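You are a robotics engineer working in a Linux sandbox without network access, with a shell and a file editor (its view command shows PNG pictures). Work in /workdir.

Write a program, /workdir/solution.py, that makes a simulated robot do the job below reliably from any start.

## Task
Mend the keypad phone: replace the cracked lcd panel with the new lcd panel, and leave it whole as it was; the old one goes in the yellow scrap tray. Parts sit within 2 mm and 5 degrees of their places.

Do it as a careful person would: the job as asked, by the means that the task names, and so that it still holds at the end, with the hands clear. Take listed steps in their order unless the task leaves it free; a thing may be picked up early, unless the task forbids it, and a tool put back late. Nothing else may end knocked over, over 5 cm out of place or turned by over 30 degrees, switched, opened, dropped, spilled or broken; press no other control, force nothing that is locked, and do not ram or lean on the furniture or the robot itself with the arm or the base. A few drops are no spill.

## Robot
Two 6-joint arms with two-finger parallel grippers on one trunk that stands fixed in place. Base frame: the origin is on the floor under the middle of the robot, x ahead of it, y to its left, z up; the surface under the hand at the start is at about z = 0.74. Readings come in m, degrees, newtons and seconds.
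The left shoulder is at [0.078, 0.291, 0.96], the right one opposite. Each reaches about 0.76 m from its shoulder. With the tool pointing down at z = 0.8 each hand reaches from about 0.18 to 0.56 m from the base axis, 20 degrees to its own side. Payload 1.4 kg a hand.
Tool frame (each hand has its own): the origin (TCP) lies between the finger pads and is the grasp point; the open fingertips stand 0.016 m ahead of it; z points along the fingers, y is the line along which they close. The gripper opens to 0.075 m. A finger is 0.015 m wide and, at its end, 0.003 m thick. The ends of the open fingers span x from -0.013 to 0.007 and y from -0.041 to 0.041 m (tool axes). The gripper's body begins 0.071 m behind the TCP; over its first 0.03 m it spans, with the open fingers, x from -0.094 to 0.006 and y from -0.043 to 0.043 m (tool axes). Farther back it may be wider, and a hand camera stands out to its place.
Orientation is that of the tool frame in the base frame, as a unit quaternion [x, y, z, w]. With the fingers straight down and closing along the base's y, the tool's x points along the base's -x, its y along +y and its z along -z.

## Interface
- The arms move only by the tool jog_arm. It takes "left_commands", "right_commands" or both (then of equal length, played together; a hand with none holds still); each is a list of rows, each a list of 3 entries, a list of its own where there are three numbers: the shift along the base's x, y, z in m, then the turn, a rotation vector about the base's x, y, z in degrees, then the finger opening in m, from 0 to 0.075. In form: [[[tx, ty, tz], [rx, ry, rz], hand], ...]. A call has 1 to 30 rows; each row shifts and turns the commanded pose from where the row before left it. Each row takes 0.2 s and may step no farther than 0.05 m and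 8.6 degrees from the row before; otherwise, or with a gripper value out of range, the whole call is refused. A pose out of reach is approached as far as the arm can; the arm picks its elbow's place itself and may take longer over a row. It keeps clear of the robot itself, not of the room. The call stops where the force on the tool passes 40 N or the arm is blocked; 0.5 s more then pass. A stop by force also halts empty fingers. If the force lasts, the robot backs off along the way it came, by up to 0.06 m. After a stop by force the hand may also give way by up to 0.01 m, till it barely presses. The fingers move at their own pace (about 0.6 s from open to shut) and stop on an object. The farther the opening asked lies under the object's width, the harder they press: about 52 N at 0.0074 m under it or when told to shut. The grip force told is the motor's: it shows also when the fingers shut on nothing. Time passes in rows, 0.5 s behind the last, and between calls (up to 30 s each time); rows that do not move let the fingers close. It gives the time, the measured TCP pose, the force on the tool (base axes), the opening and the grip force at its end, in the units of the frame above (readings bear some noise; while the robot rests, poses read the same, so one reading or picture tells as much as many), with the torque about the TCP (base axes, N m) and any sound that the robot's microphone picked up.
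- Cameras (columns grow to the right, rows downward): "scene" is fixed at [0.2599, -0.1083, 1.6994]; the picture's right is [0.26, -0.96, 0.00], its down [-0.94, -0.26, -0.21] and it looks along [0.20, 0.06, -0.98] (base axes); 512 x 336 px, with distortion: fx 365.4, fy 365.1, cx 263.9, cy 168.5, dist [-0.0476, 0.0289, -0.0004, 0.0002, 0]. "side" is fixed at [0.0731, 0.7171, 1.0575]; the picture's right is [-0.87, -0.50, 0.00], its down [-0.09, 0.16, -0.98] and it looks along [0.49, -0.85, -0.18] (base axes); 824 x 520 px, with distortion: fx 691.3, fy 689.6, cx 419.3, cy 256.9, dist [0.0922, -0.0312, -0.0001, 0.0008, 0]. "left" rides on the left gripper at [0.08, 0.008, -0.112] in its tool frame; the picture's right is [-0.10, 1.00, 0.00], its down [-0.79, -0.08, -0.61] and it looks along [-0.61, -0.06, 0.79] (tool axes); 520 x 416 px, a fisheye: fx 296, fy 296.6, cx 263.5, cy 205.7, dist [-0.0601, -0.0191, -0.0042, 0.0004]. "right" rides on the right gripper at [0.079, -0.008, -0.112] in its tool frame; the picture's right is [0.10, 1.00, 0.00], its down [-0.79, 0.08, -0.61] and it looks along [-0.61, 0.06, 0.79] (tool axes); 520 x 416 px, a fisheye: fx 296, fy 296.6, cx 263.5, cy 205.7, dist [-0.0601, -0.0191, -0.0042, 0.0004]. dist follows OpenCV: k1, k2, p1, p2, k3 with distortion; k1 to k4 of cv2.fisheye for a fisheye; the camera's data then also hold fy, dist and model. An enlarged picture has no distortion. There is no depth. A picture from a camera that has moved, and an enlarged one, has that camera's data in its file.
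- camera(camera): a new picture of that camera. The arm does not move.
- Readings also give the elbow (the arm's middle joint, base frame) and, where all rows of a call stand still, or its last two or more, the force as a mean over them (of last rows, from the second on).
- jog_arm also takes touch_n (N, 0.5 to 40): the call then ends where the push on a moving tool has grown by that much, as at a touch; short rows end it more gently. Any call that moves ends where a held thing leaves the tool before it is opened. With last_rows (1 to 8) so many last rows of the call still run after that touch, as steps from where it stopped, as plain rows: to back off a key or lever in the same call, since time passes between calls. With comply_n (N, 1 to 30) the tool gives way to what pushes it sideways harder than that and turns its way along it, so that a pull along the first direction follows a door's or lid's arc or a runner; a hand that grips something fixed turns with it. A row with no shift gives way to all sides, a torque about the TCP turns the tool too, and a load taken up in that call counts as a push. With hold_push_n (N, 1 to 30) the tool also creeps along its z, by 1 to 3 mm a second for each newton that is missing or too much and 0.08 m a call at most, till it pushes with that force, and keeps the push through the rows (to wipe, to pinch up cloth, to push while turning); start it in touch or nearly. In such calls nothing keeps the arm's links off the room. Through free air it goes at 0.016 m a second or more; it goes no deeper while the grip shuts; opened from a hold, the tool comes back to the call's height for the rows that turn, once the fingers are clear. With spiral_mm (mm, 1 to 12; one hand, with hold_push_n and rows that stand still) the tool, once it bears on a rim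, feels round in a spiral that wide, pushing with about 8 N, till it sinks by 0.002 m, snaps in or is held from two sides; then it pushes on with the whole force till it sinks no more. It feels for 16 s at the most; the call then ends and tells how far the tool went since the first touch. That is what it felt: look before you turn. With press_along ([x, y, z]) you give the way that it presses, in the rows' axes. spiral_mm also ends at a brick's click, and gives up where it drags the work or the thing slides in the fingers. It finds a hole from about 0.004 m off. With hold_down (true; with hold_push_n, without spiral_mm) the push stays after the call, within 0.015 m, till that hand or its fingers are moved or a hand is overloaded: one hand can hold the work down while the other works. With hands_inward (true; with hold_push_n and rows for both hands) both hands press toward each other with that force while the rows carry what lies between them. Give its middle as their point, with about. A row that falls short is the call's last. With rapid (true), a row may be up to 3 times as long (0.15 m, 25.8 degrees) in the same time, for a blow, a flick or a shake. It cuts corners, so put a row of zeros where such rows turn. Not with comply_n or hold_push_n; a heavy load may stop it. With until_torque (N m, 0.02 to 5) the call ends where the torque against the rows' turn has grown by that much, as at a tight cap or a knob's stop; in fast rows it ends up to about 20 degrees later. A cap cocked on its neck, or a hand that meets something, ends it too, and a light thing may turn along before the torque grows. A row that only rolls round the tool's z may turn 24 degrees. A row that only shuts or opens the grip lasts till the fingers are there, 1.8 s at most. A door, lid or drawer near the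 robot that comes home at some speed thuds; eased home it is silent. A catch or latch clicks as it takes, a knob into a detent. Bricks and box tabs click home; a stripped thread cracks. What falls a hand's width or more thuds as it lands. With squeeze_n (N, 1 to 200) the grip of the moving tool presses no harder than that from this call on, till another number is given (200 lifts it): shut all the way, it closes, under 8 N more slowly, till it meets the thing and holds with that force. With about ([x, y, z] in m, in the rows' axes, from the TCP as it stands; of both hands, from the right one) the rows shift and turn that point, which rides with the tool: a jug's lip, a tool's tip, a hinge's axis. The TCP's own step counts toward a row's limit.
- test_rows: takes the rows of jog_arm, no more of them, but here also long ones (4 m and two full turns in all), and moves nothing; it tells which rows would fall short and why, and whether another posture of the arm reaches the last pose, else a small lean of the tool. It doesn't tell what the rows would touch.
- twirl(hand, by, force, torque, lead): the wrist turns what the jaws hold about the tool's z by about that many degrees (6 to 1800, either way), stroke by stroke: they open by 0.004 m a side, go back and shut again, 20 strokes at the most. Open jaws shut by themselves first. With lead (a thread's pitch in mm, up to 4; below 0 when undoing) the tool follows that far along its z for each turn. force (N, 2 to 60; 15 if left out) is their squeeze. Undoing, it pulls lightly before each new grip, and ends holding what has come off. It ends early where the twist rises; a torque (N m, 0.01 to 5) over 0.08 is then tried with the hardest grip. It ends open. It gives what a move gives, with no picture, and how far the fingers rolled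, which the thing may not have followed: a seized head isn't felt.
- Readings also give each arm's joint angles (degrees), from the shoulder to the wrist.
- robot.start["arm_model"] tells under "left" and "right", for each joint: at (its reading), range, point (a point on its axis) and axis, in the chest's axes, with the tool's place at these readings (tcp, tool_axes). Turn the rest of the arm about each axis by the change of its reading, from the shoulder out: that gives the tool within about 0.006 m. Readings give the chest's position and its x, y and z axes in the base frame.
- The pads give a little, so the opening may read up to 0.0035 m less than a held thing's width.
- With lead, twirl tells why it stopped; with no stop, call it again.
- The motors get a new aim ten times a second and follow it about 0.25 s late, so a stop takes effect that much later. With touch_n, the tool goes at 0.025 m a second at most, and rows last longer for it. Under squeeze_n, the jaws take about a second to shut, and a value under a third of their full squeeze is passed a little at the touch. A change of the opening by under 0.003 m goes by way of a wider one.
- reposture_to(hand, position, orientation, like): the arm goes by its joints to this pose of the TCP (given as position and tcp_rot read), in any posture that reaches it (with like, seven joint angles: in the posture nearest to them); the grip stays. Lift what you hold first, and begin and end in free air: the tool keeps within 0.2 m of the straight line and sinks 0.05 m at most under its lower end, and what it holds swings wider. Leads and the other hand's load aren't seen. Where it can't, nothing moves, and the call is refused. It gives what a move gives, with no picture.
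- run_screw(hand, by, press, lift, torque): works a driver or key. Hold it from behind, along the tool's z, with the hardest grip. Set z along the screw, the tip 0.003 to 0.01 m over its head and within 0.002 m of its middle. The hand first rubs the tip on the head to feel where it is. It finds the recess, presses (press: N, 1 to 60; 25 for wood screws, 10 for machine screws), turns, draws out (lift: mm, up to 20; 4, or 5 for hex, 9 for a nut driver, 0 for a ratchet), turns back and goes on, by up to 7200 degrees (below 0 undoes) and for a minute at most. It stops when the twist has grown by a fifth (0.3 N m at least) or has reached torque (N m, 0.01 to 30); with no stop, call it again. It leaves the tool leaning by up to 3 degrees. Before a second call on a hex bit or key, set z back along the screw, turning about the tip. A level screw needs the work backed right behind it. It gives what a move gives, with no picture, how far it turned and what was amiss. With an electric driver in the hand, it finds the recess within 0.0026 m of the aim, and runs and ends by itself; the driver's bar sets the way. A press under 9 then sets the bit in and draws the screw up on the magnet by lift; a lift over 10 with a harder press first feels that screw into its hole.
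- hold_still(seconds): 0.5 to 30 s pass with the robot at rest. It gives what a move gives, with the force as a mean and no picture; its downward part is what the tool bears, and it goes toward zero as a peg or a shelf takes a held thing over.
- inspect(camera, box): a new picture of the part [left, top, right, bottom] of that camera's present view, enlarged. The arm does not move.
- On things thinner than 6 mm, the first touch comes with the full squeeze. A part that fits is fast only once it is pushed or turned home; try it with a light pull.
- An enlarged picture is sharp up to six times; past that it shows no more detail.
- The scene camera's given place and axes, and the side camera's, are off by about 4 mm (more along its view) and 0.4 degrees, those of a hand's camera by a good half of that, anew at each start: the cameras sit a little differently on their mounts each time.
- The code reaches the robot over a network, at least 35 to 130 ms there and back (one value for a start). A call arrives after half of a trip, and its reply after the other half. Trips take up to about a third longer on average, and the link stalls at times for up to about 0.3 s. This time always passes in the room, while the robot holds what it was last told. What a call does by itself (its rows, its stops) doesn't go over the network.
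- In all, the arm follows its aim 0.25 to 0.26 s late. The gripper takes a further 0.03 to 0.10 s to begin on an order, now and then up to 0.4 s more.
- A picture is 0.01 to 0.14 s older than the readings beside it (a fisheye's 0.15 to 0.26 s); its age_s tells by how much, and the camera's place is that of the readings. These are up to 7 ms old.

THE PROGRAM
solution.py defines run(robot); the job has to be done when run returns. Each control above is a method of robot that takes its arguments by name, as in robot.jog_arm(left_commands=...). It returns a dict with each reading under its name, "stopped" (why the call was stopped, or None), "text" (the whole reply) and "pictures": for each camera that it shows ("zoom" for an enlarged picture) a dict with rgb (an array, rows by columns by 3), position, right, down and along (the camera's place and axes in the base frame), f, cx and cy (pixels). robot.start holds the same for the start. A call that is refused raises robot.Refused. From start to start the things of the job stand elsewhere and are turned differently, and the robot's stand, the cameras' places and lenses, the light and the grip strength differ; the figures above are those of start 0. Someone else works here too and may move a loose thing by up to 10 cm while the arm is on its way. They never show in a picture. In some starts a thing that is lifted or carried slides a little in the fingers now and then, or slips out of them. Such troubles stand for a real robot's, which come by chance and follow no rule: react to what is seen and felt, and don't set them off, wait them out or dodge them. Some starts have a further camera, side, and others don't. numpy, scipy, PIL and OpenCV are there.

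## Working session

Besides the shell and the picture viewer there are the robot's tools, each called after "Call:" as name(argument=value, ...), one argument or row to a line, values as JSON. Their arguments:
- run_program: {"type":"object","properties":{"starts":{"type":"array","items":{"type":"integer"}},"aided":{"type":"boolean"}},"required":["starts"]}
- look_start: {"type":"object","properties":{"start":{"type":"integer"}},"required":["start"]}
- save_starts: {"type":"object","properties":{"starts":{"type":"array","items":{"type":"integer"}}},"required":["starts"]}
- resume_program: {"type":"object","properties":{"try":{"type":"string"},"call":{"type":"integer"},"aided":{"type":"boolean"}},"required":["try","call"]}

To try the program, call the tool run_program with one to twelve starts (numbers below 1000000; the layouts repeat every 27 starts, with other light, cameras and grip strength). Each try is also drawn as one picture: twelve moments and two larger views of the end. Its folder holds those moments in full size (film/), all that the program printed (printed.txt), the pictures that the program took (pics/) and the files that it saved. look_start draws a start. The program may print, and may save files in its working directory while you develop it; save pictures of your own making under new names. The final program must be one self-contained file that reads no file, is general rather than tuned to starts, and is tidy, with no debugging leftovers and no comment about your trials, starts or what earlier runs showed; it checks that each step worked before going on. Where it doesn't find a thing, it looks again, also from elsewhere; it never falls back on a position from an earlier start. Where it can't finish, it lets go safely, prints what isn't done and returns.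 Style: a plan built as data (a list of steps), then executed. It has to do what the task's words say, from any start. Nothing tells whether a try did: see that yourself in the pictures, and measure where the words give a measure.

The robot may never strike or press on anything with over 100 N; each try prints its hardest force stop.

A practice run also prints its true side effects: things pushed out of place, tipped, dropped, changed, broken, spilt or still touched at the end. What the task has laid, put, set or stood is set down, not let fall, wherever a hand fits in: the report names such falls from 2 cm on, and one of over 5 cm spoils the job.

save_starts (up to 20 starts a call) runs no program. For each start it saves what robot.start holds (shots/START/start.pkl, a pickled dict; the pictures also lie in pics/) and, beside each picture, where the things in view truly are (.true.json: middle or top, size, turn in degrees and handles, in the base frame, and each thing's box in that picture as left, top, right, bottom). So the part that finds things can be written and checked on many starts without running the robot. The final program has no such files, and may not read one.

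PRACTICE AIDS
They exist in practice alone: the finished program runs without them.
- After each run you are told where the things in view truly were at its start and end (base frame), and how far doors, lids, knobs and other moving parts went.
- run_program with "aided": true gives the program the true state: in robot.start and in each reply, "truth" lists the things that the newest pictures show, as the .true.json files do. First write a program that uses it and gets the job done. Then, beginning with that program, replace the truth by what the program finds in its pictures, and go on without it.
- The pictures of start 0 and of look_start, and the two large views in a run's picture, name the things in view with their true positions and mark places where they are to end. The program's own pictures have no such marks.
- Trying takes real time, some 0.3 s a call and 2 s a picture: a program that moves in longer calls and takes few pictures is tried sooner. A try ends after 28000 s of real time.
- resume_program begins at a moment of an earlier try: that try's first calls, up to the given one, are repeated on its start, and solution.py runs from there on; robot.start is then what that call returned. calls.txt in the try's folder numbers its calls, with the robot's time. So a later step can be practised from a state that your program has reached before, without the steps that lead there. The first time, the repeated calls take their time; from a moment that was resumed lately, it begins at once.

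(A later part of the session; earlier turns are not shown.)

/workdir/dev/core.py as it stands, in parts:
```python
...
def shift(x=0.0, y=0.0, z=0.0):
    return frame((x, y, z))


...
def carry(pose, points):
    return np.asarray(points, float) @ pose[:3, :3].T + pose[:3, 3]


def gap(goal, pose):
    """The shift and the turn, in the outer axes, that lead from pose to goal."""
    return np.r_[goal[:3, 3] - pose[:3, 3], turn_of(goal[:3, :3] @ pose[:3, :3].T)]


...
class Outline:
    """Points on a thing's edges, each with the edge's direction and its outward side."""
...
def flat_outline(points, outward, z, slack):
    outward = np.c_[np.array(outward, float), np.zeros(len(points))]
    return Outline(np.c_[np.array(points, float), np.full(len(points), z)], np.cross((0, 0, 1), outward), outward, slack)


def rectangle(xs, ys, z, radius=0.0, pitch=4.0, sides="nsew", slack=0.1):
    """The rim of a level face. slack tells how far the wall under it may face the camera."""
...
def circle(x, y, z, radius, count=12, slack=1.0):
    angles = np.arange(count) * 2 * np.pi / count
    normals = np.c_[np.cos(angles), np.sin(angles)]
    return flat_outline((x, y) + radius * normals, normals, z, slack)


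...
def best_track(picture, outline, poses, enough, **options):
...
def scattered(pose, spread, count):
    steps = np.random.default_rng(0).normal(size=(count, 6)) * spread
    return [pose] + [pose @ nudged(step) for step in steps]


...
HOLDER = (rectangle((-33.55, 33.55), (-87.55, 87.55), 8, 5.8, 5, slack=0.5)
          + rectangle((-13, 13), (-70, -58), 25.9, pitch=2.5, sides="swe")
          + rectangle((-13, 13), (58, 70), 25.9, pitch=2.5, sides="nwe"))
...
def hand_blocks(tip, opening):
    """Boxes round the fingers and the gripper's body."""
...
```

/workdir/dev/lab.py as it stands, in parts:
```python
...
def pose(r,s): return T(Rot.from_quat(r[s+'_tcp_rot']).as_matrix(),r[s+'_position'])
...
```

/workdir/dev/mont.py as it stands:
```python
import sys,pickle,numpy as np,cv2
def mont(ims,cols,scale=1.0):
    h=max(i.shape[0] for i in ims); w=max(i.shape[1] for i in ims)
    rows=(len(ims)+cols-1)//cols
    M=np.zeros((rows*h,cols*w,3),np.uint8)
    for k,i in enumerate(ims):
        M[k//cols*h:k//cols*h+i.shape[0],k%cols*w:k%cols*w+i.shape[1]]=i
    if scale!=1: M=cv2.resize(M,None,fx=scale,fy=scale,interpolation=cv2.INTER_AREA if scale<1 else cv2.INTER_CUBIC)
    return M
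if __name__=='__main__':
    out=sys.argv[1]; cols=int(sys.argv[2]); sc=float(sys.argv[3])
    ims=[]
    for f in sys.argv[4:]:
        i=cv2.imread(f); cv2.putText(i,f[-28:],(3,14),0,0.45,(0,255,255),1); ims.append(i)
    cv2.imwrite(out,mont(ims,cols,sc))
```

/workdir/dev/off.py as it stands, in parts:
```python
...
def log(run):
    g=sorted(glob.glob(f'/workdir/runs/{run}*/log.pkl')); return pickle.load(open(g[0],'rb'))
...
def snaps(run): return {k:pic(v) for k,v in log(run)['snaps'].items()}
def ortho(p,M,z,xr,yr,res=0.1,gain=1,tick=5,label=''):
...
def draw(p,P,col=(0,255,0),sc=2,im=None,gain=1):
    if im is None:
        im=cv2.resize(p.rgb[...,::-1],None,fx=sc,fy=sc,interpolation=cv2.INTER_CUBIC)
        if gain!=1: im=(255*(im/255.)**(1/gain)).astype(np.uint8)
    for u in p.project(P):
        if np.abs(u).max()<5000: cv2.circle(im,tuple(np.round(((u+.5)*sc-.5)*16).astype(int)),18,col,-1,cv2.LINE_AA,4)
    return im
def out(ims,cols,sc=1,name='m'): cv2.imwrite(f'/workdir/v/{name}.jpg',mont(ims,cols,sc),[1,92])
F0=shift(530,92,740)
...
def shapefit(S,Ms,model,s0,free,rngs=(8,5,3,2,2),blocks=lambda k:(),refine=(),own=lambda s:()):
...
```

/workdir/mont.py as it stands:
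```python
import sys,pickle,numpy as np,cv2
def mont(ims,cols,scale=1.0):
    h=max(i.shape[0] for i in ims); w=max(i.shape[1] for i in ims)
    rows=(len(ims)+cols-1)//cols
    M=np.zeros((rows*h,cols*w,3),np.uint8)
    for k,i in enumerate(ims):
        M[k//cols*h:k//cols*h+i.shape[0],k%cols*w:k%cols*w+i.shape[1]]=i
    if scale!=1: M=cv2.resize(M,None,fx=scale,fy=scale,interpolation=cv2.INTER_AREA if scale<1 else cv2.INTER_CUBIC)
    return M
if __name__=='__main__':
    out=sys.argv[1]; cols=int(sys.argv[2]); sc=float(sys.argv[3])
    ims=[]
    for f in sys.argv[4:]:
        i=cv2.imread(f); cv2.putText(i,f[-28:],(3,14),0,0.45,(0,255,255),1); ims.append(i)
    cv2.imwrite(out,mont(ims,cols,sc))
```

View /workdir/v/m.jpg

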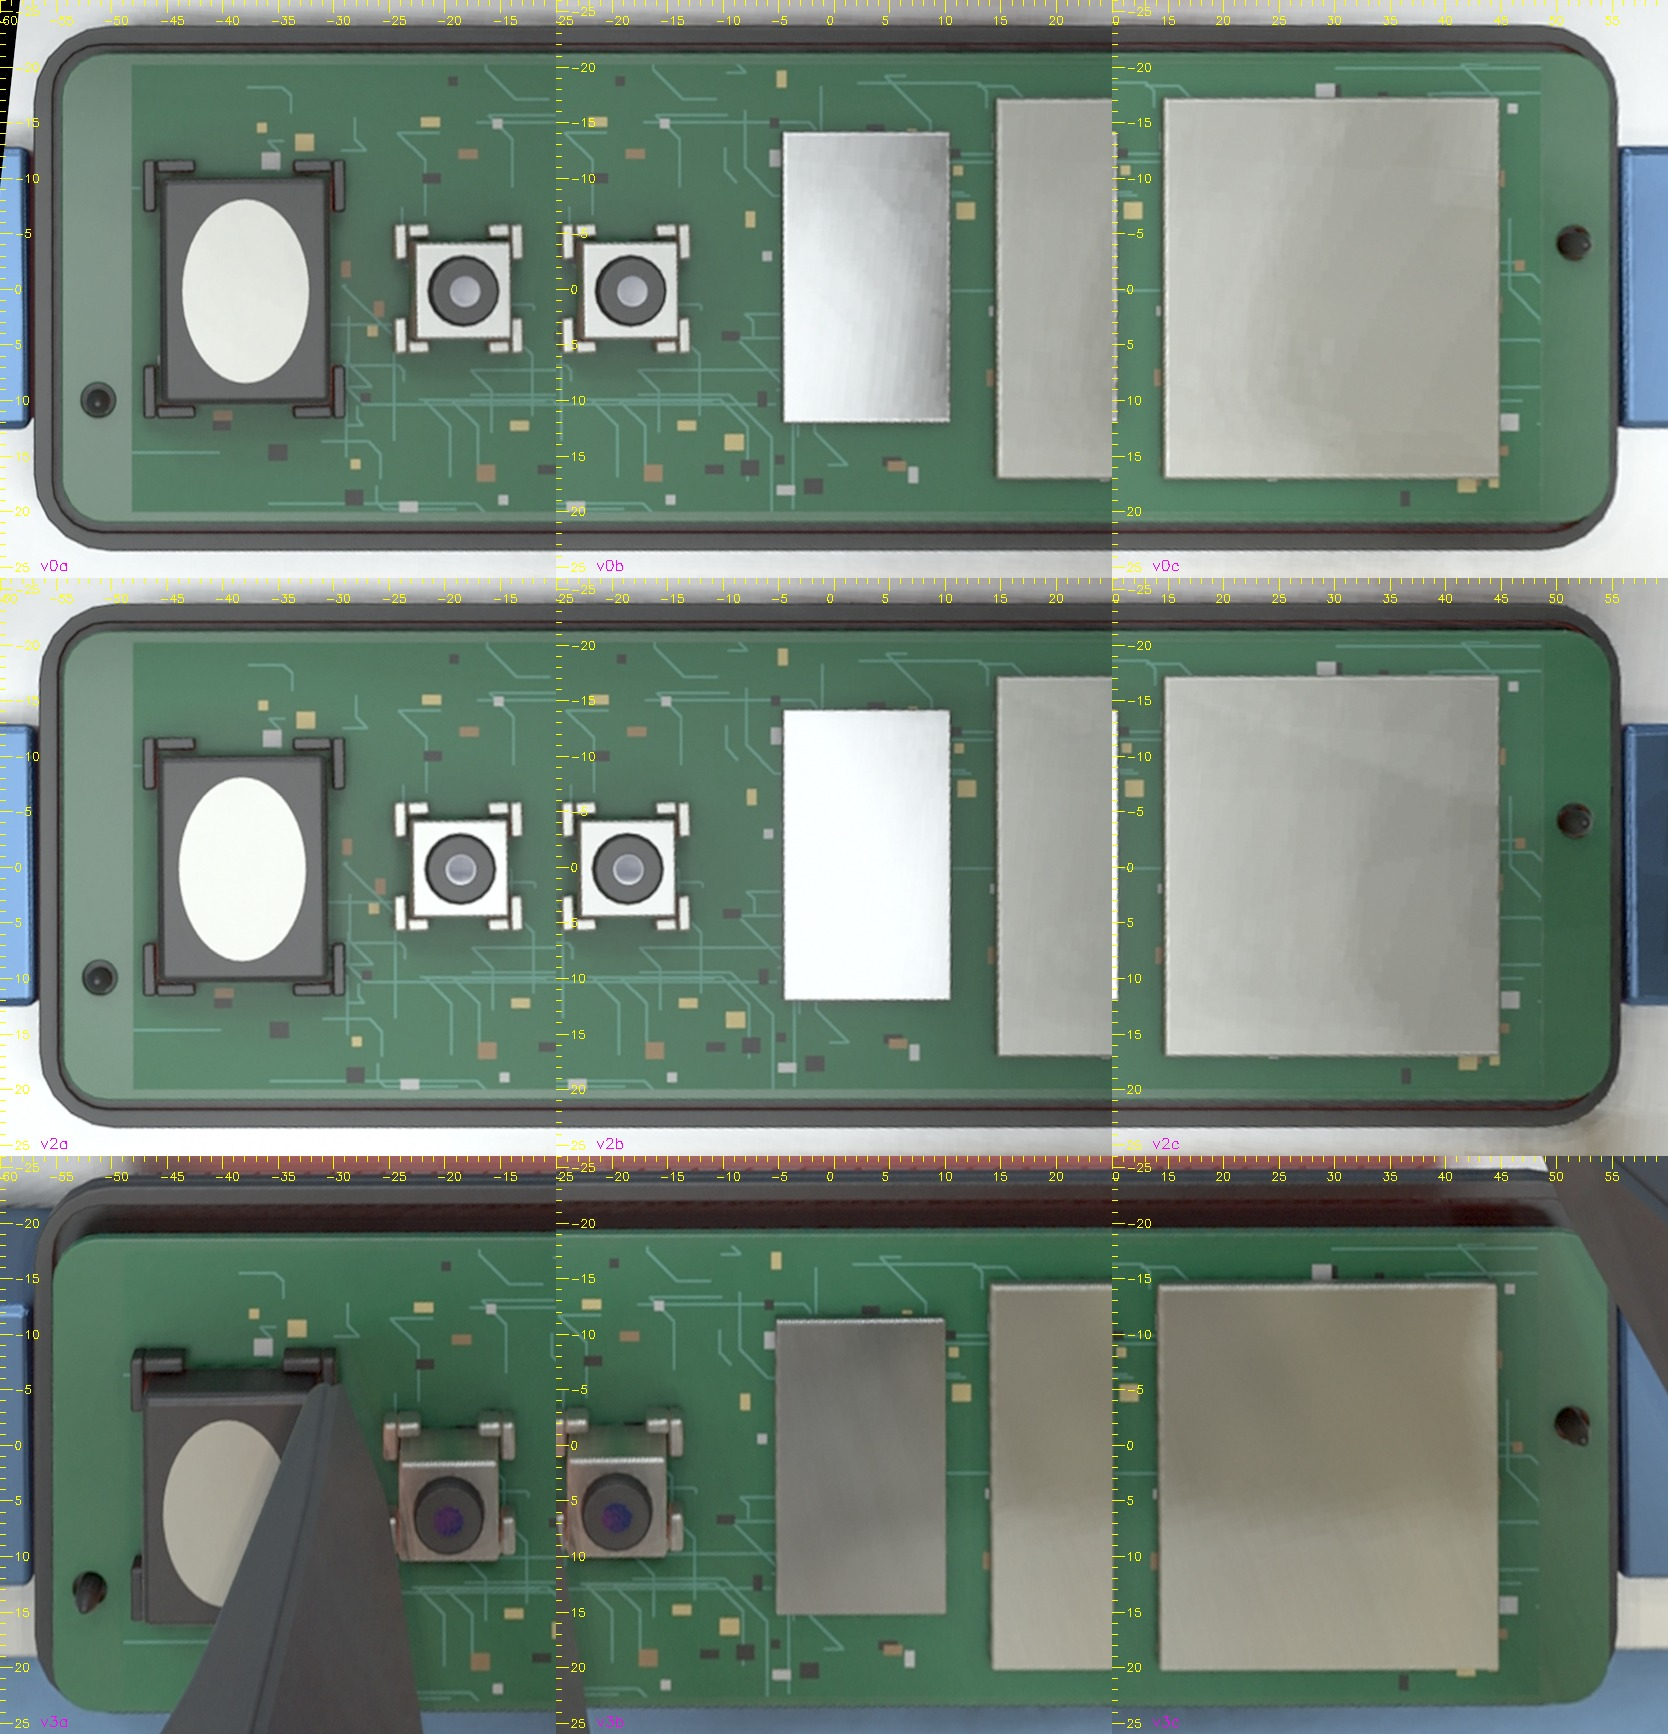

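```bash
cd /workdir/dev && cat > t1.py <<'EOF'
from off import *
S=snaps('012')
def ellipse(x,y,z,a,b,count=20):
    t=np.arange(count)*2*np.pi/count; n=np.c_[np.cos(t)/a,np.sin(t)/b]; n/=np.linalg.norm(n,axis=1)[:,None]
    return flat_outline(np.c_[x+a*np.cos(t),y+b*np.sin(t)],n,z,1.0)
def rect(x0,x1,y0,y1,z,r,nx,ny,slack=0.1):
    o=rectangle((-nx,nx),(-ny,ny),z,4 if r else 0,2.0,slack=slack)
    P=o.points.copy()
    for i,(lo,hi,n) in enumerate(((x0,x1,nx),(y0,y1,ny))):
        k=4 if r else 0.7; kk=r if r else 0.7
        P[:,i]=np.interp(P[:,i],[-n,-n+k,n-k,n],[lo,lo+kk,hi-kk,hi])
    return Outline(P,o.along,o.outward,o.slack)
def model(s):
    return (rect(-s['w'],s['w'],-s['l'],s['l'],s['z'],s['r'],21,54,0.3)+rect(s['ax0'],s['ax1'],s['ay0'],s['ay1'],s['az'],0,13,7,0.3)
     +rect(s['bx0'],s['bx1'],s['by0'],s['by1'],s['bz'],0,17,15,0.3)+ellipse(s['sx'],s['sy'],s['sz'],s['sa'],s['sb'])
     +circle(s['h1x'],s['h1y'],s['z'],s['hr'],slack=1)+circle(s['h2x'],s['h2y'],s['z'],s['hr'],slack=1)+circle(s['cx'],s['cy'],s['cz'],s['cr'],slack=.2))
if __name__=='__main__':
  s0=dict(w=21,l=54,z=31.5,r=4.5,ax0=-14,ax1=12,ay0=-4.8,ay1=10,az=32.5,bx0=-17,bx1=17,by0=14,by1=44,bz=32.5,sx=0,sy=-38,sz=35,sa=8,sb=5.5,h1x=10,h1y=-51,h2x=-4,h2y=51,hr=1.5,cx=0,cy=-19,cz=36,cr=3)
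  Ms={v+k:F0 for v in ('v0','v1','v2','v3') for k in 'abc'}
  s,_=shapefit(S,Ms,model,s0,list(s0),rngs=(12,8,5,3,2,2))
  out([draw(S[k],carry(F0,model(s).points),sc=1) for k in Ms],4)
EOF
python3 t1.py
```

```text
{'w': 21.02, 'l': 54.24, 'z': 32.74, 'r': 4.9, 'ax0': -14.13, 'ax1': 11.91, 'ay0': -4.53, 'ay1': 10.38, 'az': 29.51, 'bx0': -16.87, 'bx1': 16.25, 'by0': 13.65, 'by1': 42.82, 'bz': 34.3, 'sx': 0.0, 'sy': -38.08, 'sz': 33.92, 'sa': 8.05, 'sb': 5.57, 'h1x': 9.67, 'h1y': -51.11, 'h2x': -4.2, 'h2y': 49.88, 'hr': 1.61, 'cx': -0.01, 'cy': -18.89, 'cz': 33.55, 'cr': 3.17} med 0.34 1396
```

View /workdir/v/m.jpg

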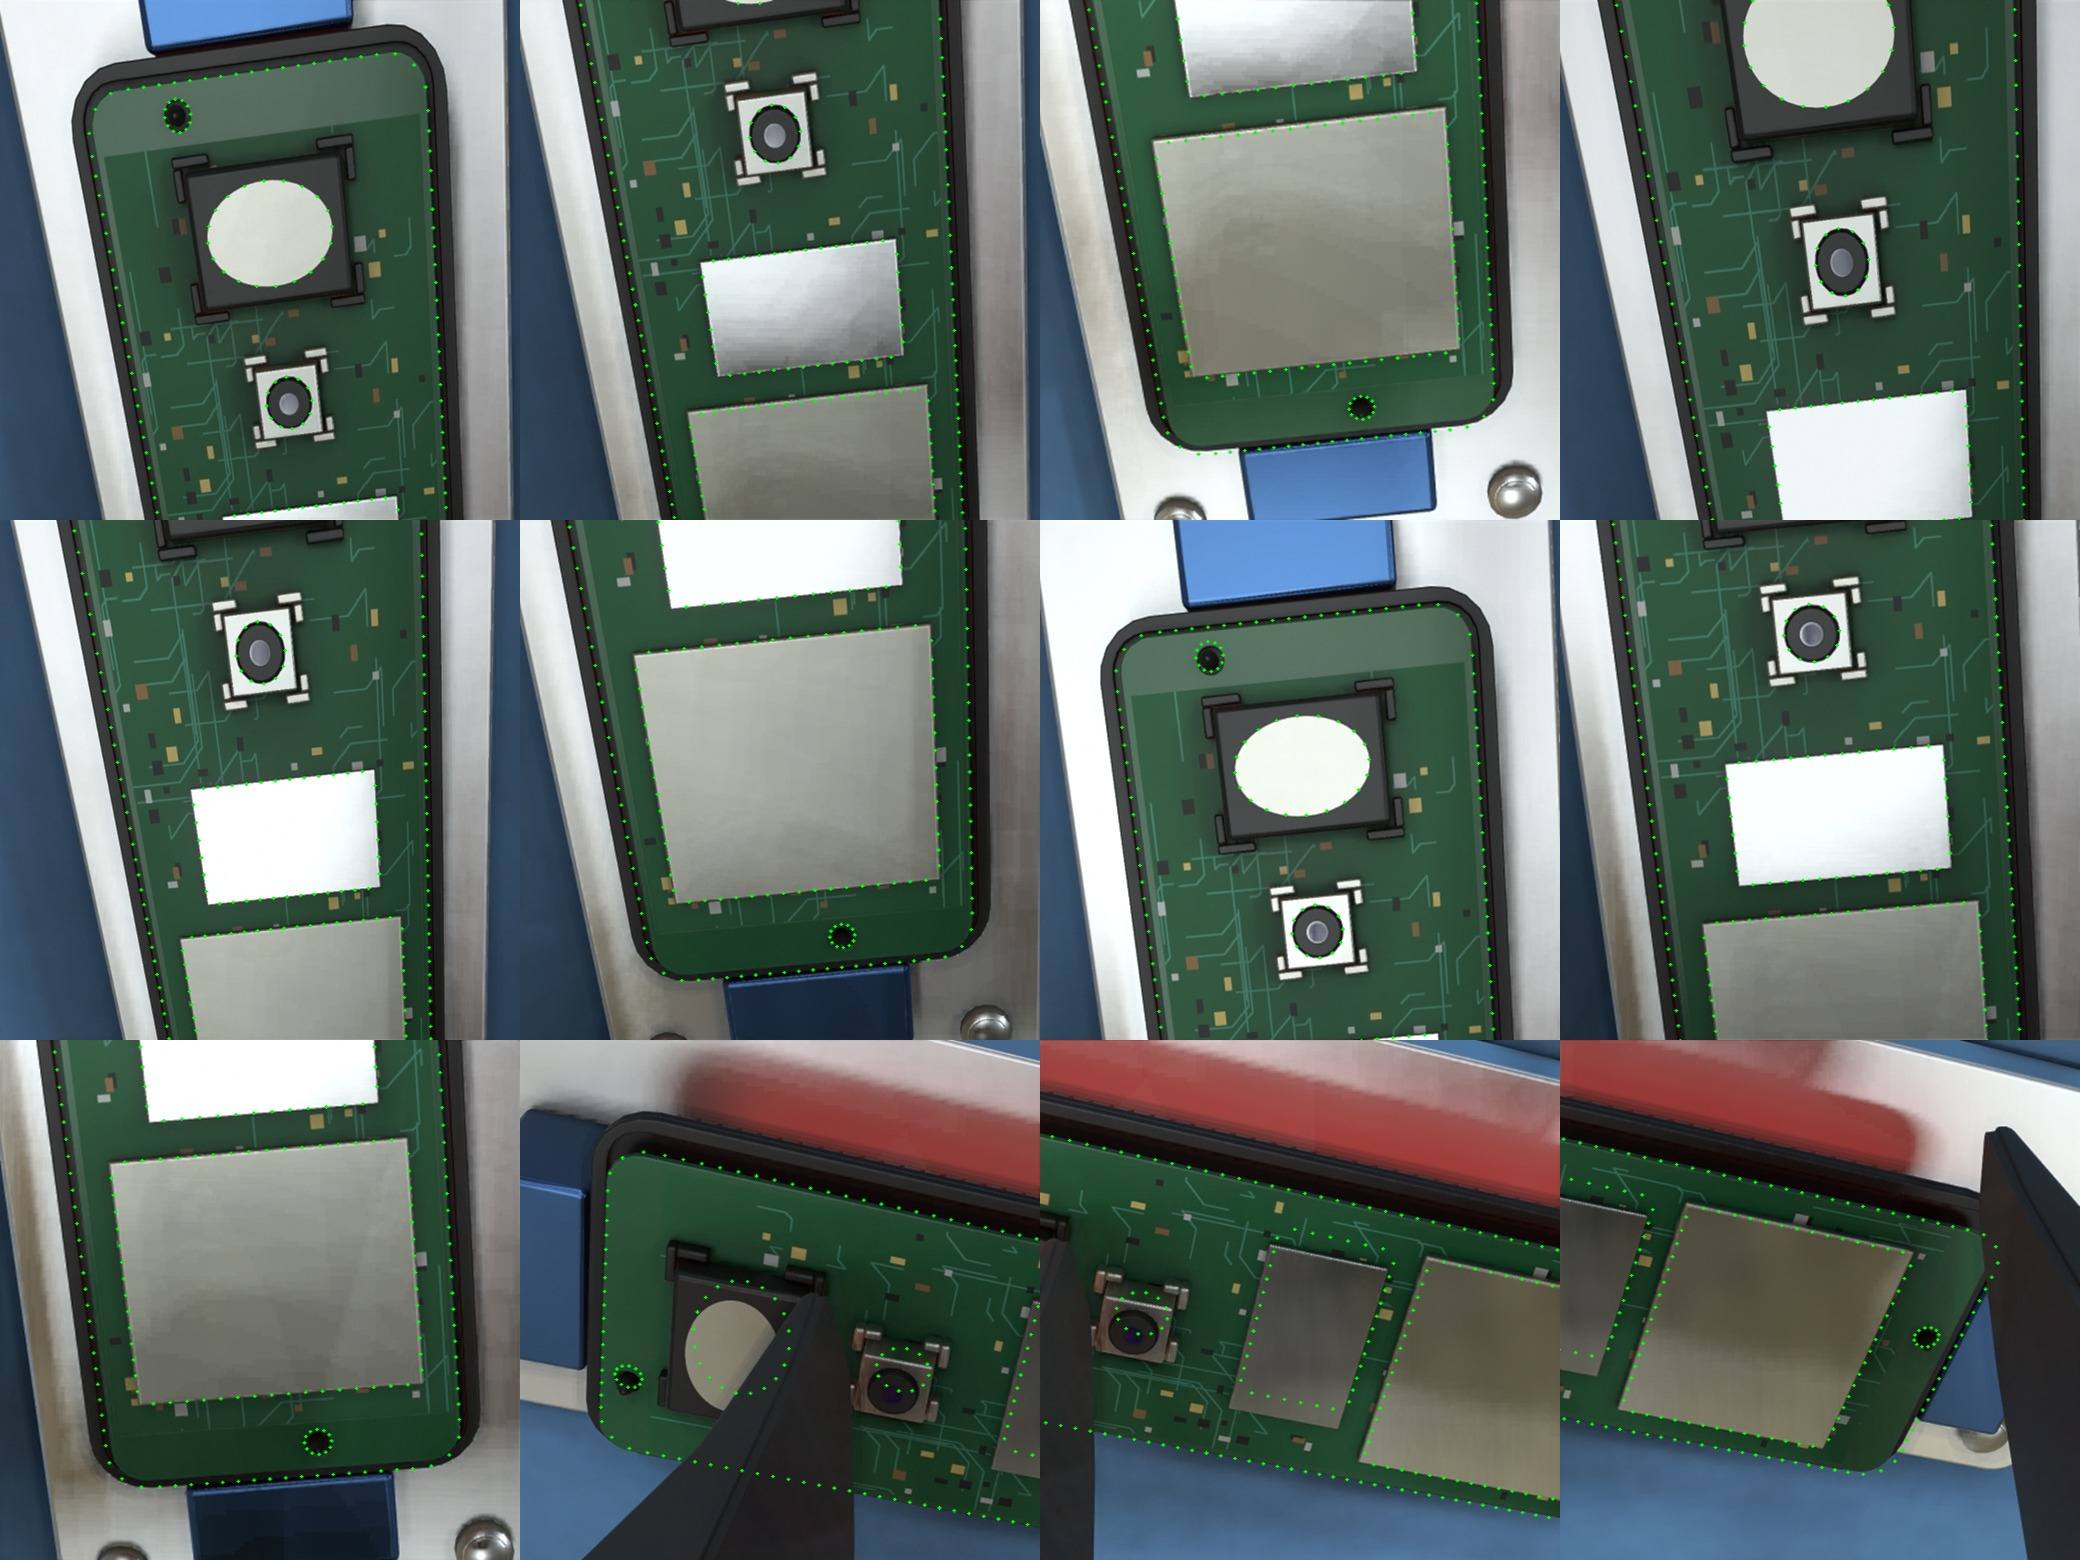

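```bash
cd /workdir/dev && python3 -c "
from off import *
S=snaps('012')
out([draw(S[k],carry(F0,HOLDER.points),sc=1.3) for k in ('v0','v1','v2','v3','v4')],3)
for k in ('v0','v1','v2','v3','v4'): print(k,S[k].pose[:3,3]-F0[:3,3],S[k].focal,S[k+'a'].focal)
"
```

```text
v0 [ -6.90 -46.06 221.52] [551.90 551.90] [1193.90 1193.90]
v1 [ -5.51 -18.68 186.95] [537.50 537.50] [1025.30 1025.30]
v2 [ -7.95 -29.27 211.59] [430.50 430.50] [1394.40 1394.40]
v3 [-94.35 -16.89 169.89] [375.80 375.80] [1344.80 1344.80]
v4 [-82.24  72.74 175.52] [404.90 404.90] [1300.10 1300.10]
```

View /workdir/v/m.jpg

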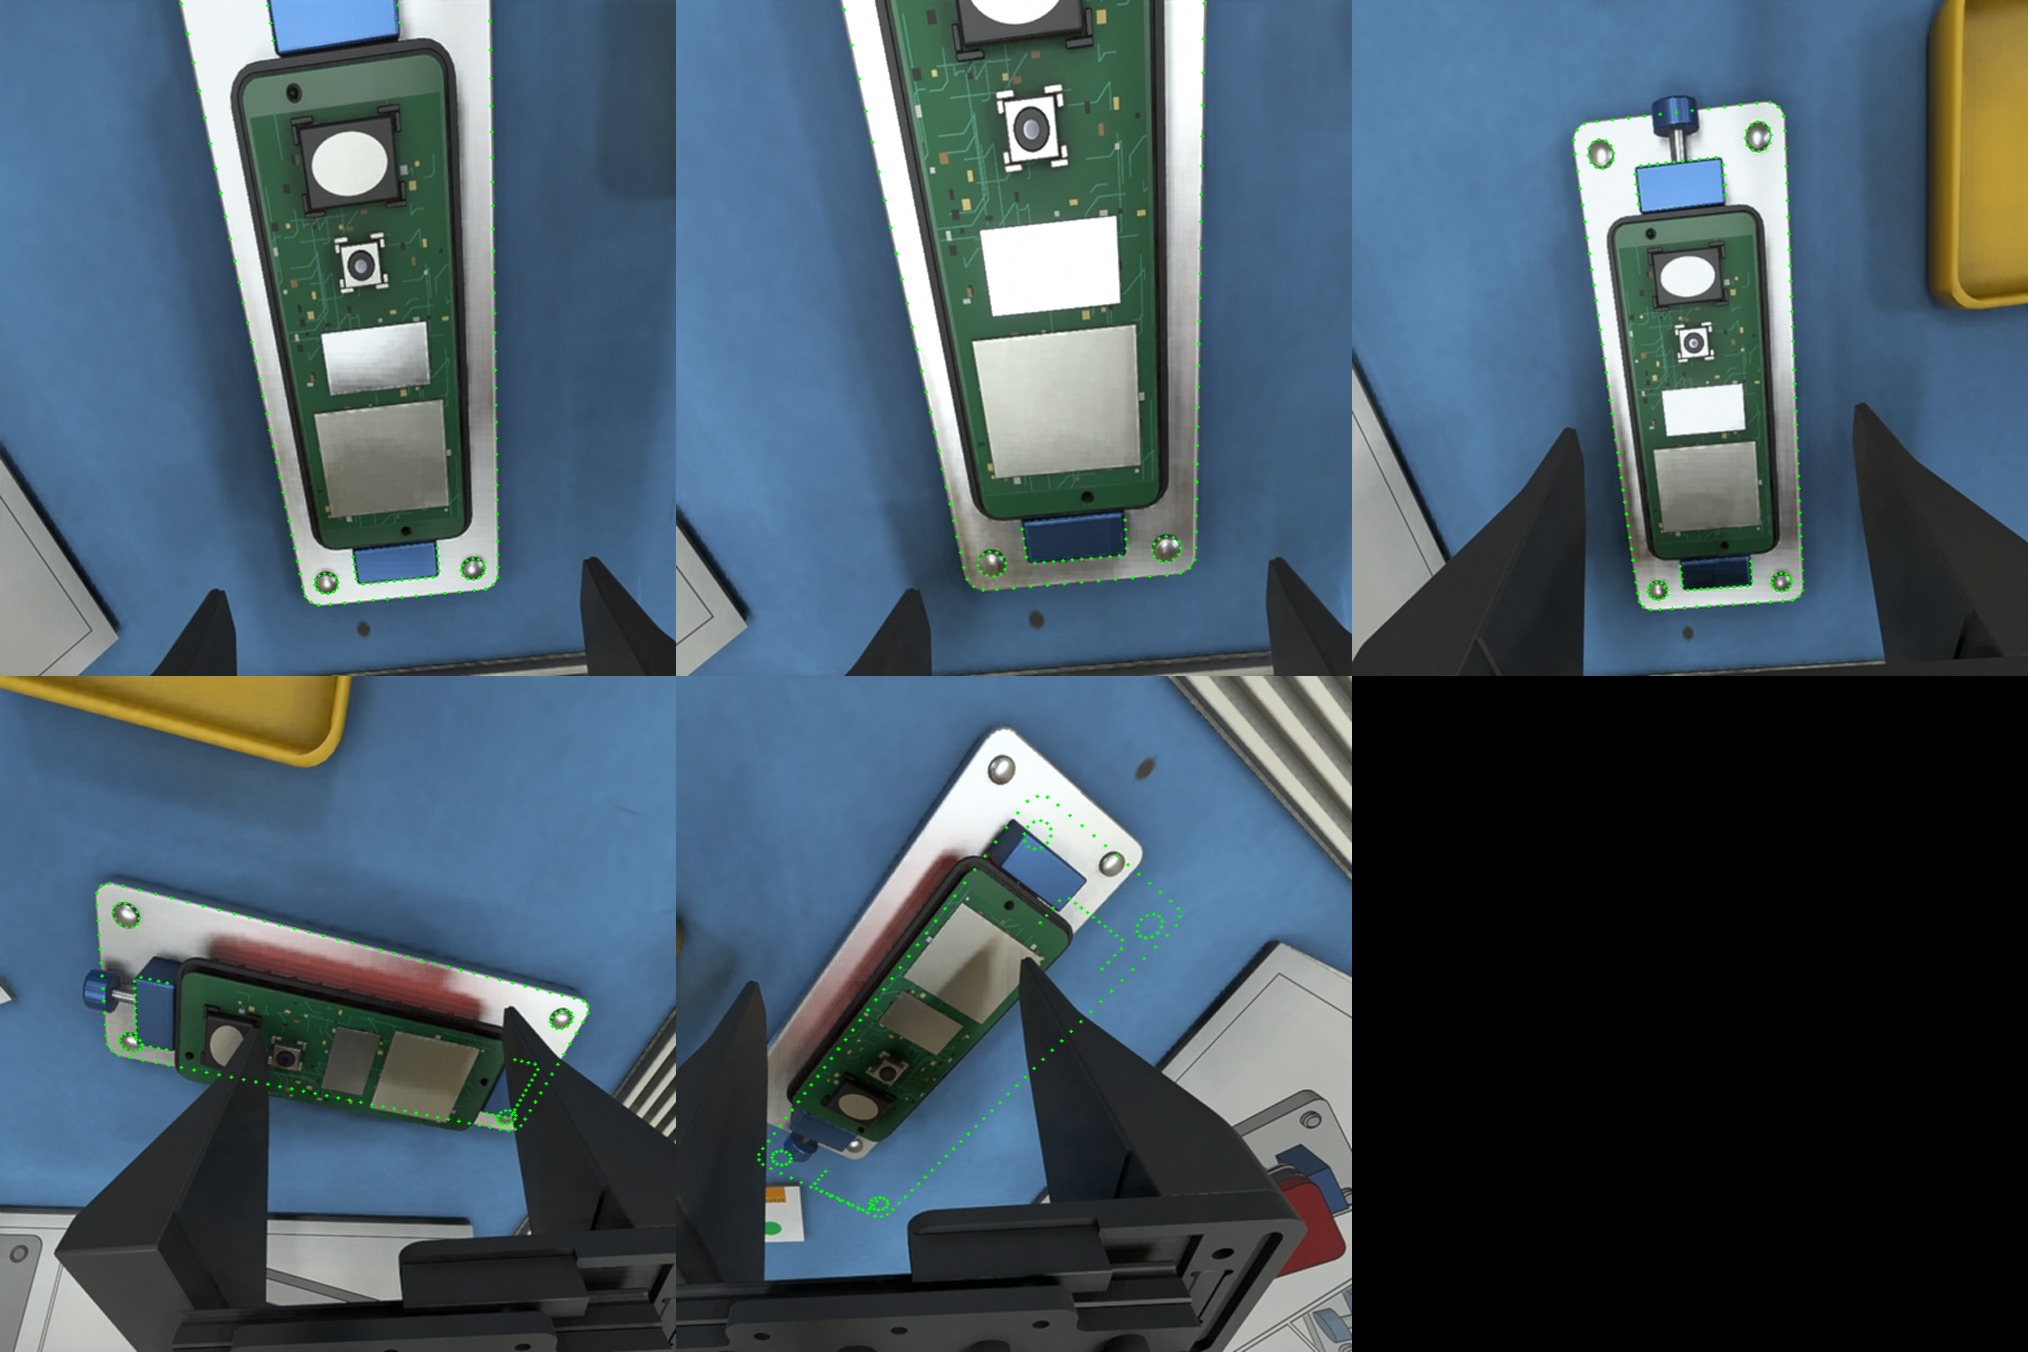

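```bash
cd /workdir/dev && python3 -c "
from off import *
S=snaps('012')
ims=[ortho(S[k],F0,z,(-40,40),(-95,95),0.2,gain=1.5,tick=10,label=k+' z%g'%z) for k in ('v2','v3','v3b','v4b') for z in (8,29.5)]
out(ims,2)
d=log('012')
for n,kw,r in d['log'][-12:]:
    print(n,r.get('time'),r.get('left_joint angles'),r.get('left_position'),r.get('stopped'),r['text'][-200:] if n!='jog_arm' else '')
"
```

```text
inspect None None None None 5.14 times; it has an f, cx and cy of its own
inspect None None None None 5.54 times; it has an f, cx and cy of its own
jog_arm 54.1 [20.0, 77.2, 0.0, 22.4, 79.9, 87.5, 40.2] [0.5155, 0.0969, 0.7979] None 
inspect None None None None 1.27 times; it has an f, cx and cy of its own
inspect None None None None 4.54 times; it has an f, cx and cy of its own
inspect None None None None 4.42 times; it has an f, cx and cy of its own
inspect None None None None 4.44 times; it has an f, cx and cy of its own
jog_arm 58.8 [26.4, 77.3, 0.0, 24.1, 82.6, 91.2, -23.4] [0.4926, 0.1086, 0.7922] None 
inspect None None None None 1.37 times; it has an f, cx and cy of its own
inspect None None None None 4.39 times; it has an f, cx and cy of its own
inspect None None None None 3.99 times; it has an f, cx and cy of its own
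inspect None None None None 3.63 times; it has an f, cx and cy of its own
```

View /workdir/v/m.jpg

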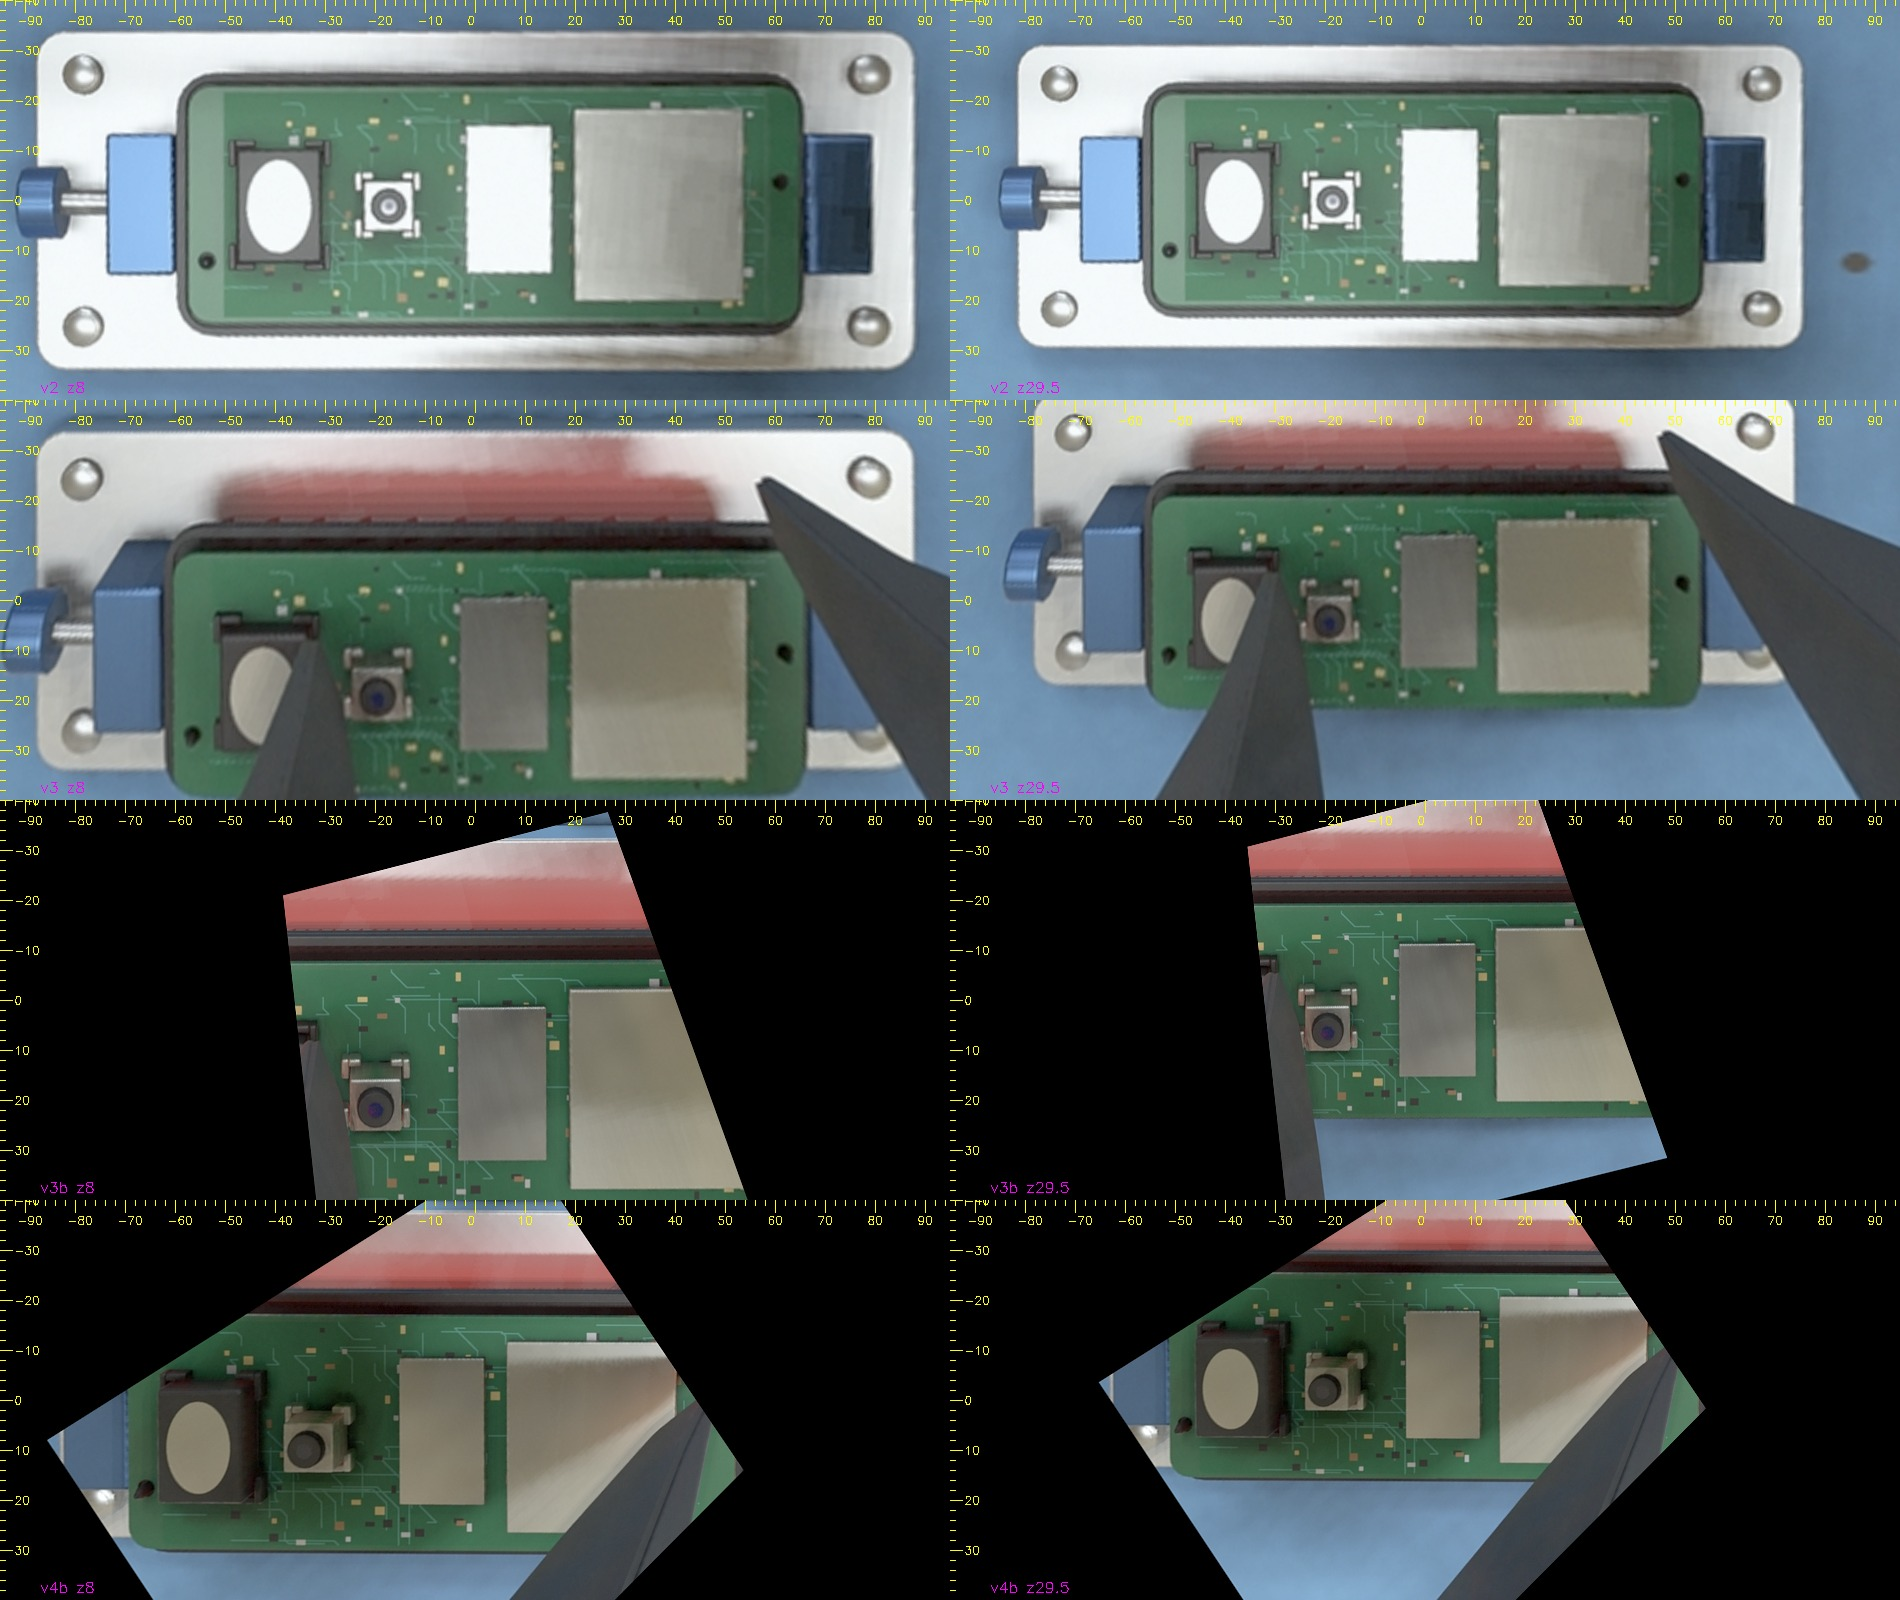

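```bash
cd /workdir/dev && cat > t2.py <<'EOF'
from t1 import *
s0=dict(w=21.2,l=54.4,z=29.6,r=4.5,ax0=-14,ax1=12,ay0=-4.6,ay1=10.3,az=30.6,bx0=-17,bx1=17,by0=14.4,by1=44.4,bz=30.6,sx=0,sy=-38,sz=34,sa=8.05,sb=5.57,h1x=10,h1y=-51.2,h2x=-4.1,h2y=51.5,hr=1.5,cx=0,cy=-19,cz=35.5,cr=3.1)
Ms={v+k:F0 for v in ('v0','v1','v2') for k in 'abc'}; Ms['v3']=F0
for v,g in (('v3',shift(2.2,-0.3)),('v4',shift(-5,0))):
    f=best_track(S[v+'b'],model(s0),scattered(F0@g,(1,1,1,.5,.5,.5),20),0.9,reaches=(16,10,6,3,2,2),blocks=hand_blocks(S[v].tip,75)); print(v,f.share,gap(f.pose,F0))
    for k in 'abc': Ms[v+k]=f.pose
s,Ms=shapefit(S,Ms,model,s0,list(s0),rngs=(6,5,3,2,2),refine={v+k:v for v in ('v3','v4') for k in 'abc'})
out([draw(S[k],carry(Ms[k],model(s).points),sc=1) for k in list(Ms)[6:]],4)
EOF
python3 t2.py
```

```text
v3 0.9494949494949495 [ 0.86 -0.77  1.69  0.15  0.47  0.39]
v4 0.5357142857142857 [-4.51  3.28  0.80  3.32 -3.76  1.74]
{'w': 21.17, 'l': 54.34, 'z': 30.23, 'r': 4.46, 'ax0': -14.07, 'ax1': 11.77, 'ay0': -4.72, 'ay1': 10.09, 'az': 30.95, 'bx0': -17.03, 'bx1': 16.63, 'by0': 14.29, 'by1': 43.94, 'bz': 31.53, 'sx': -0.01, 'sy': -38.03, 'sz': 34.23, 'sa': 8.04, 'sb': 5.54, 'h1x': 9.86, 'h1y': -51.16, 'h2x': -4.2, 'h2y': 51.19, 'hr': 1.61, 'cx': -0.07, 'cy': -18.91, 'cz': 34.99, 'cr': 3.14} med 0.31 1773
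```

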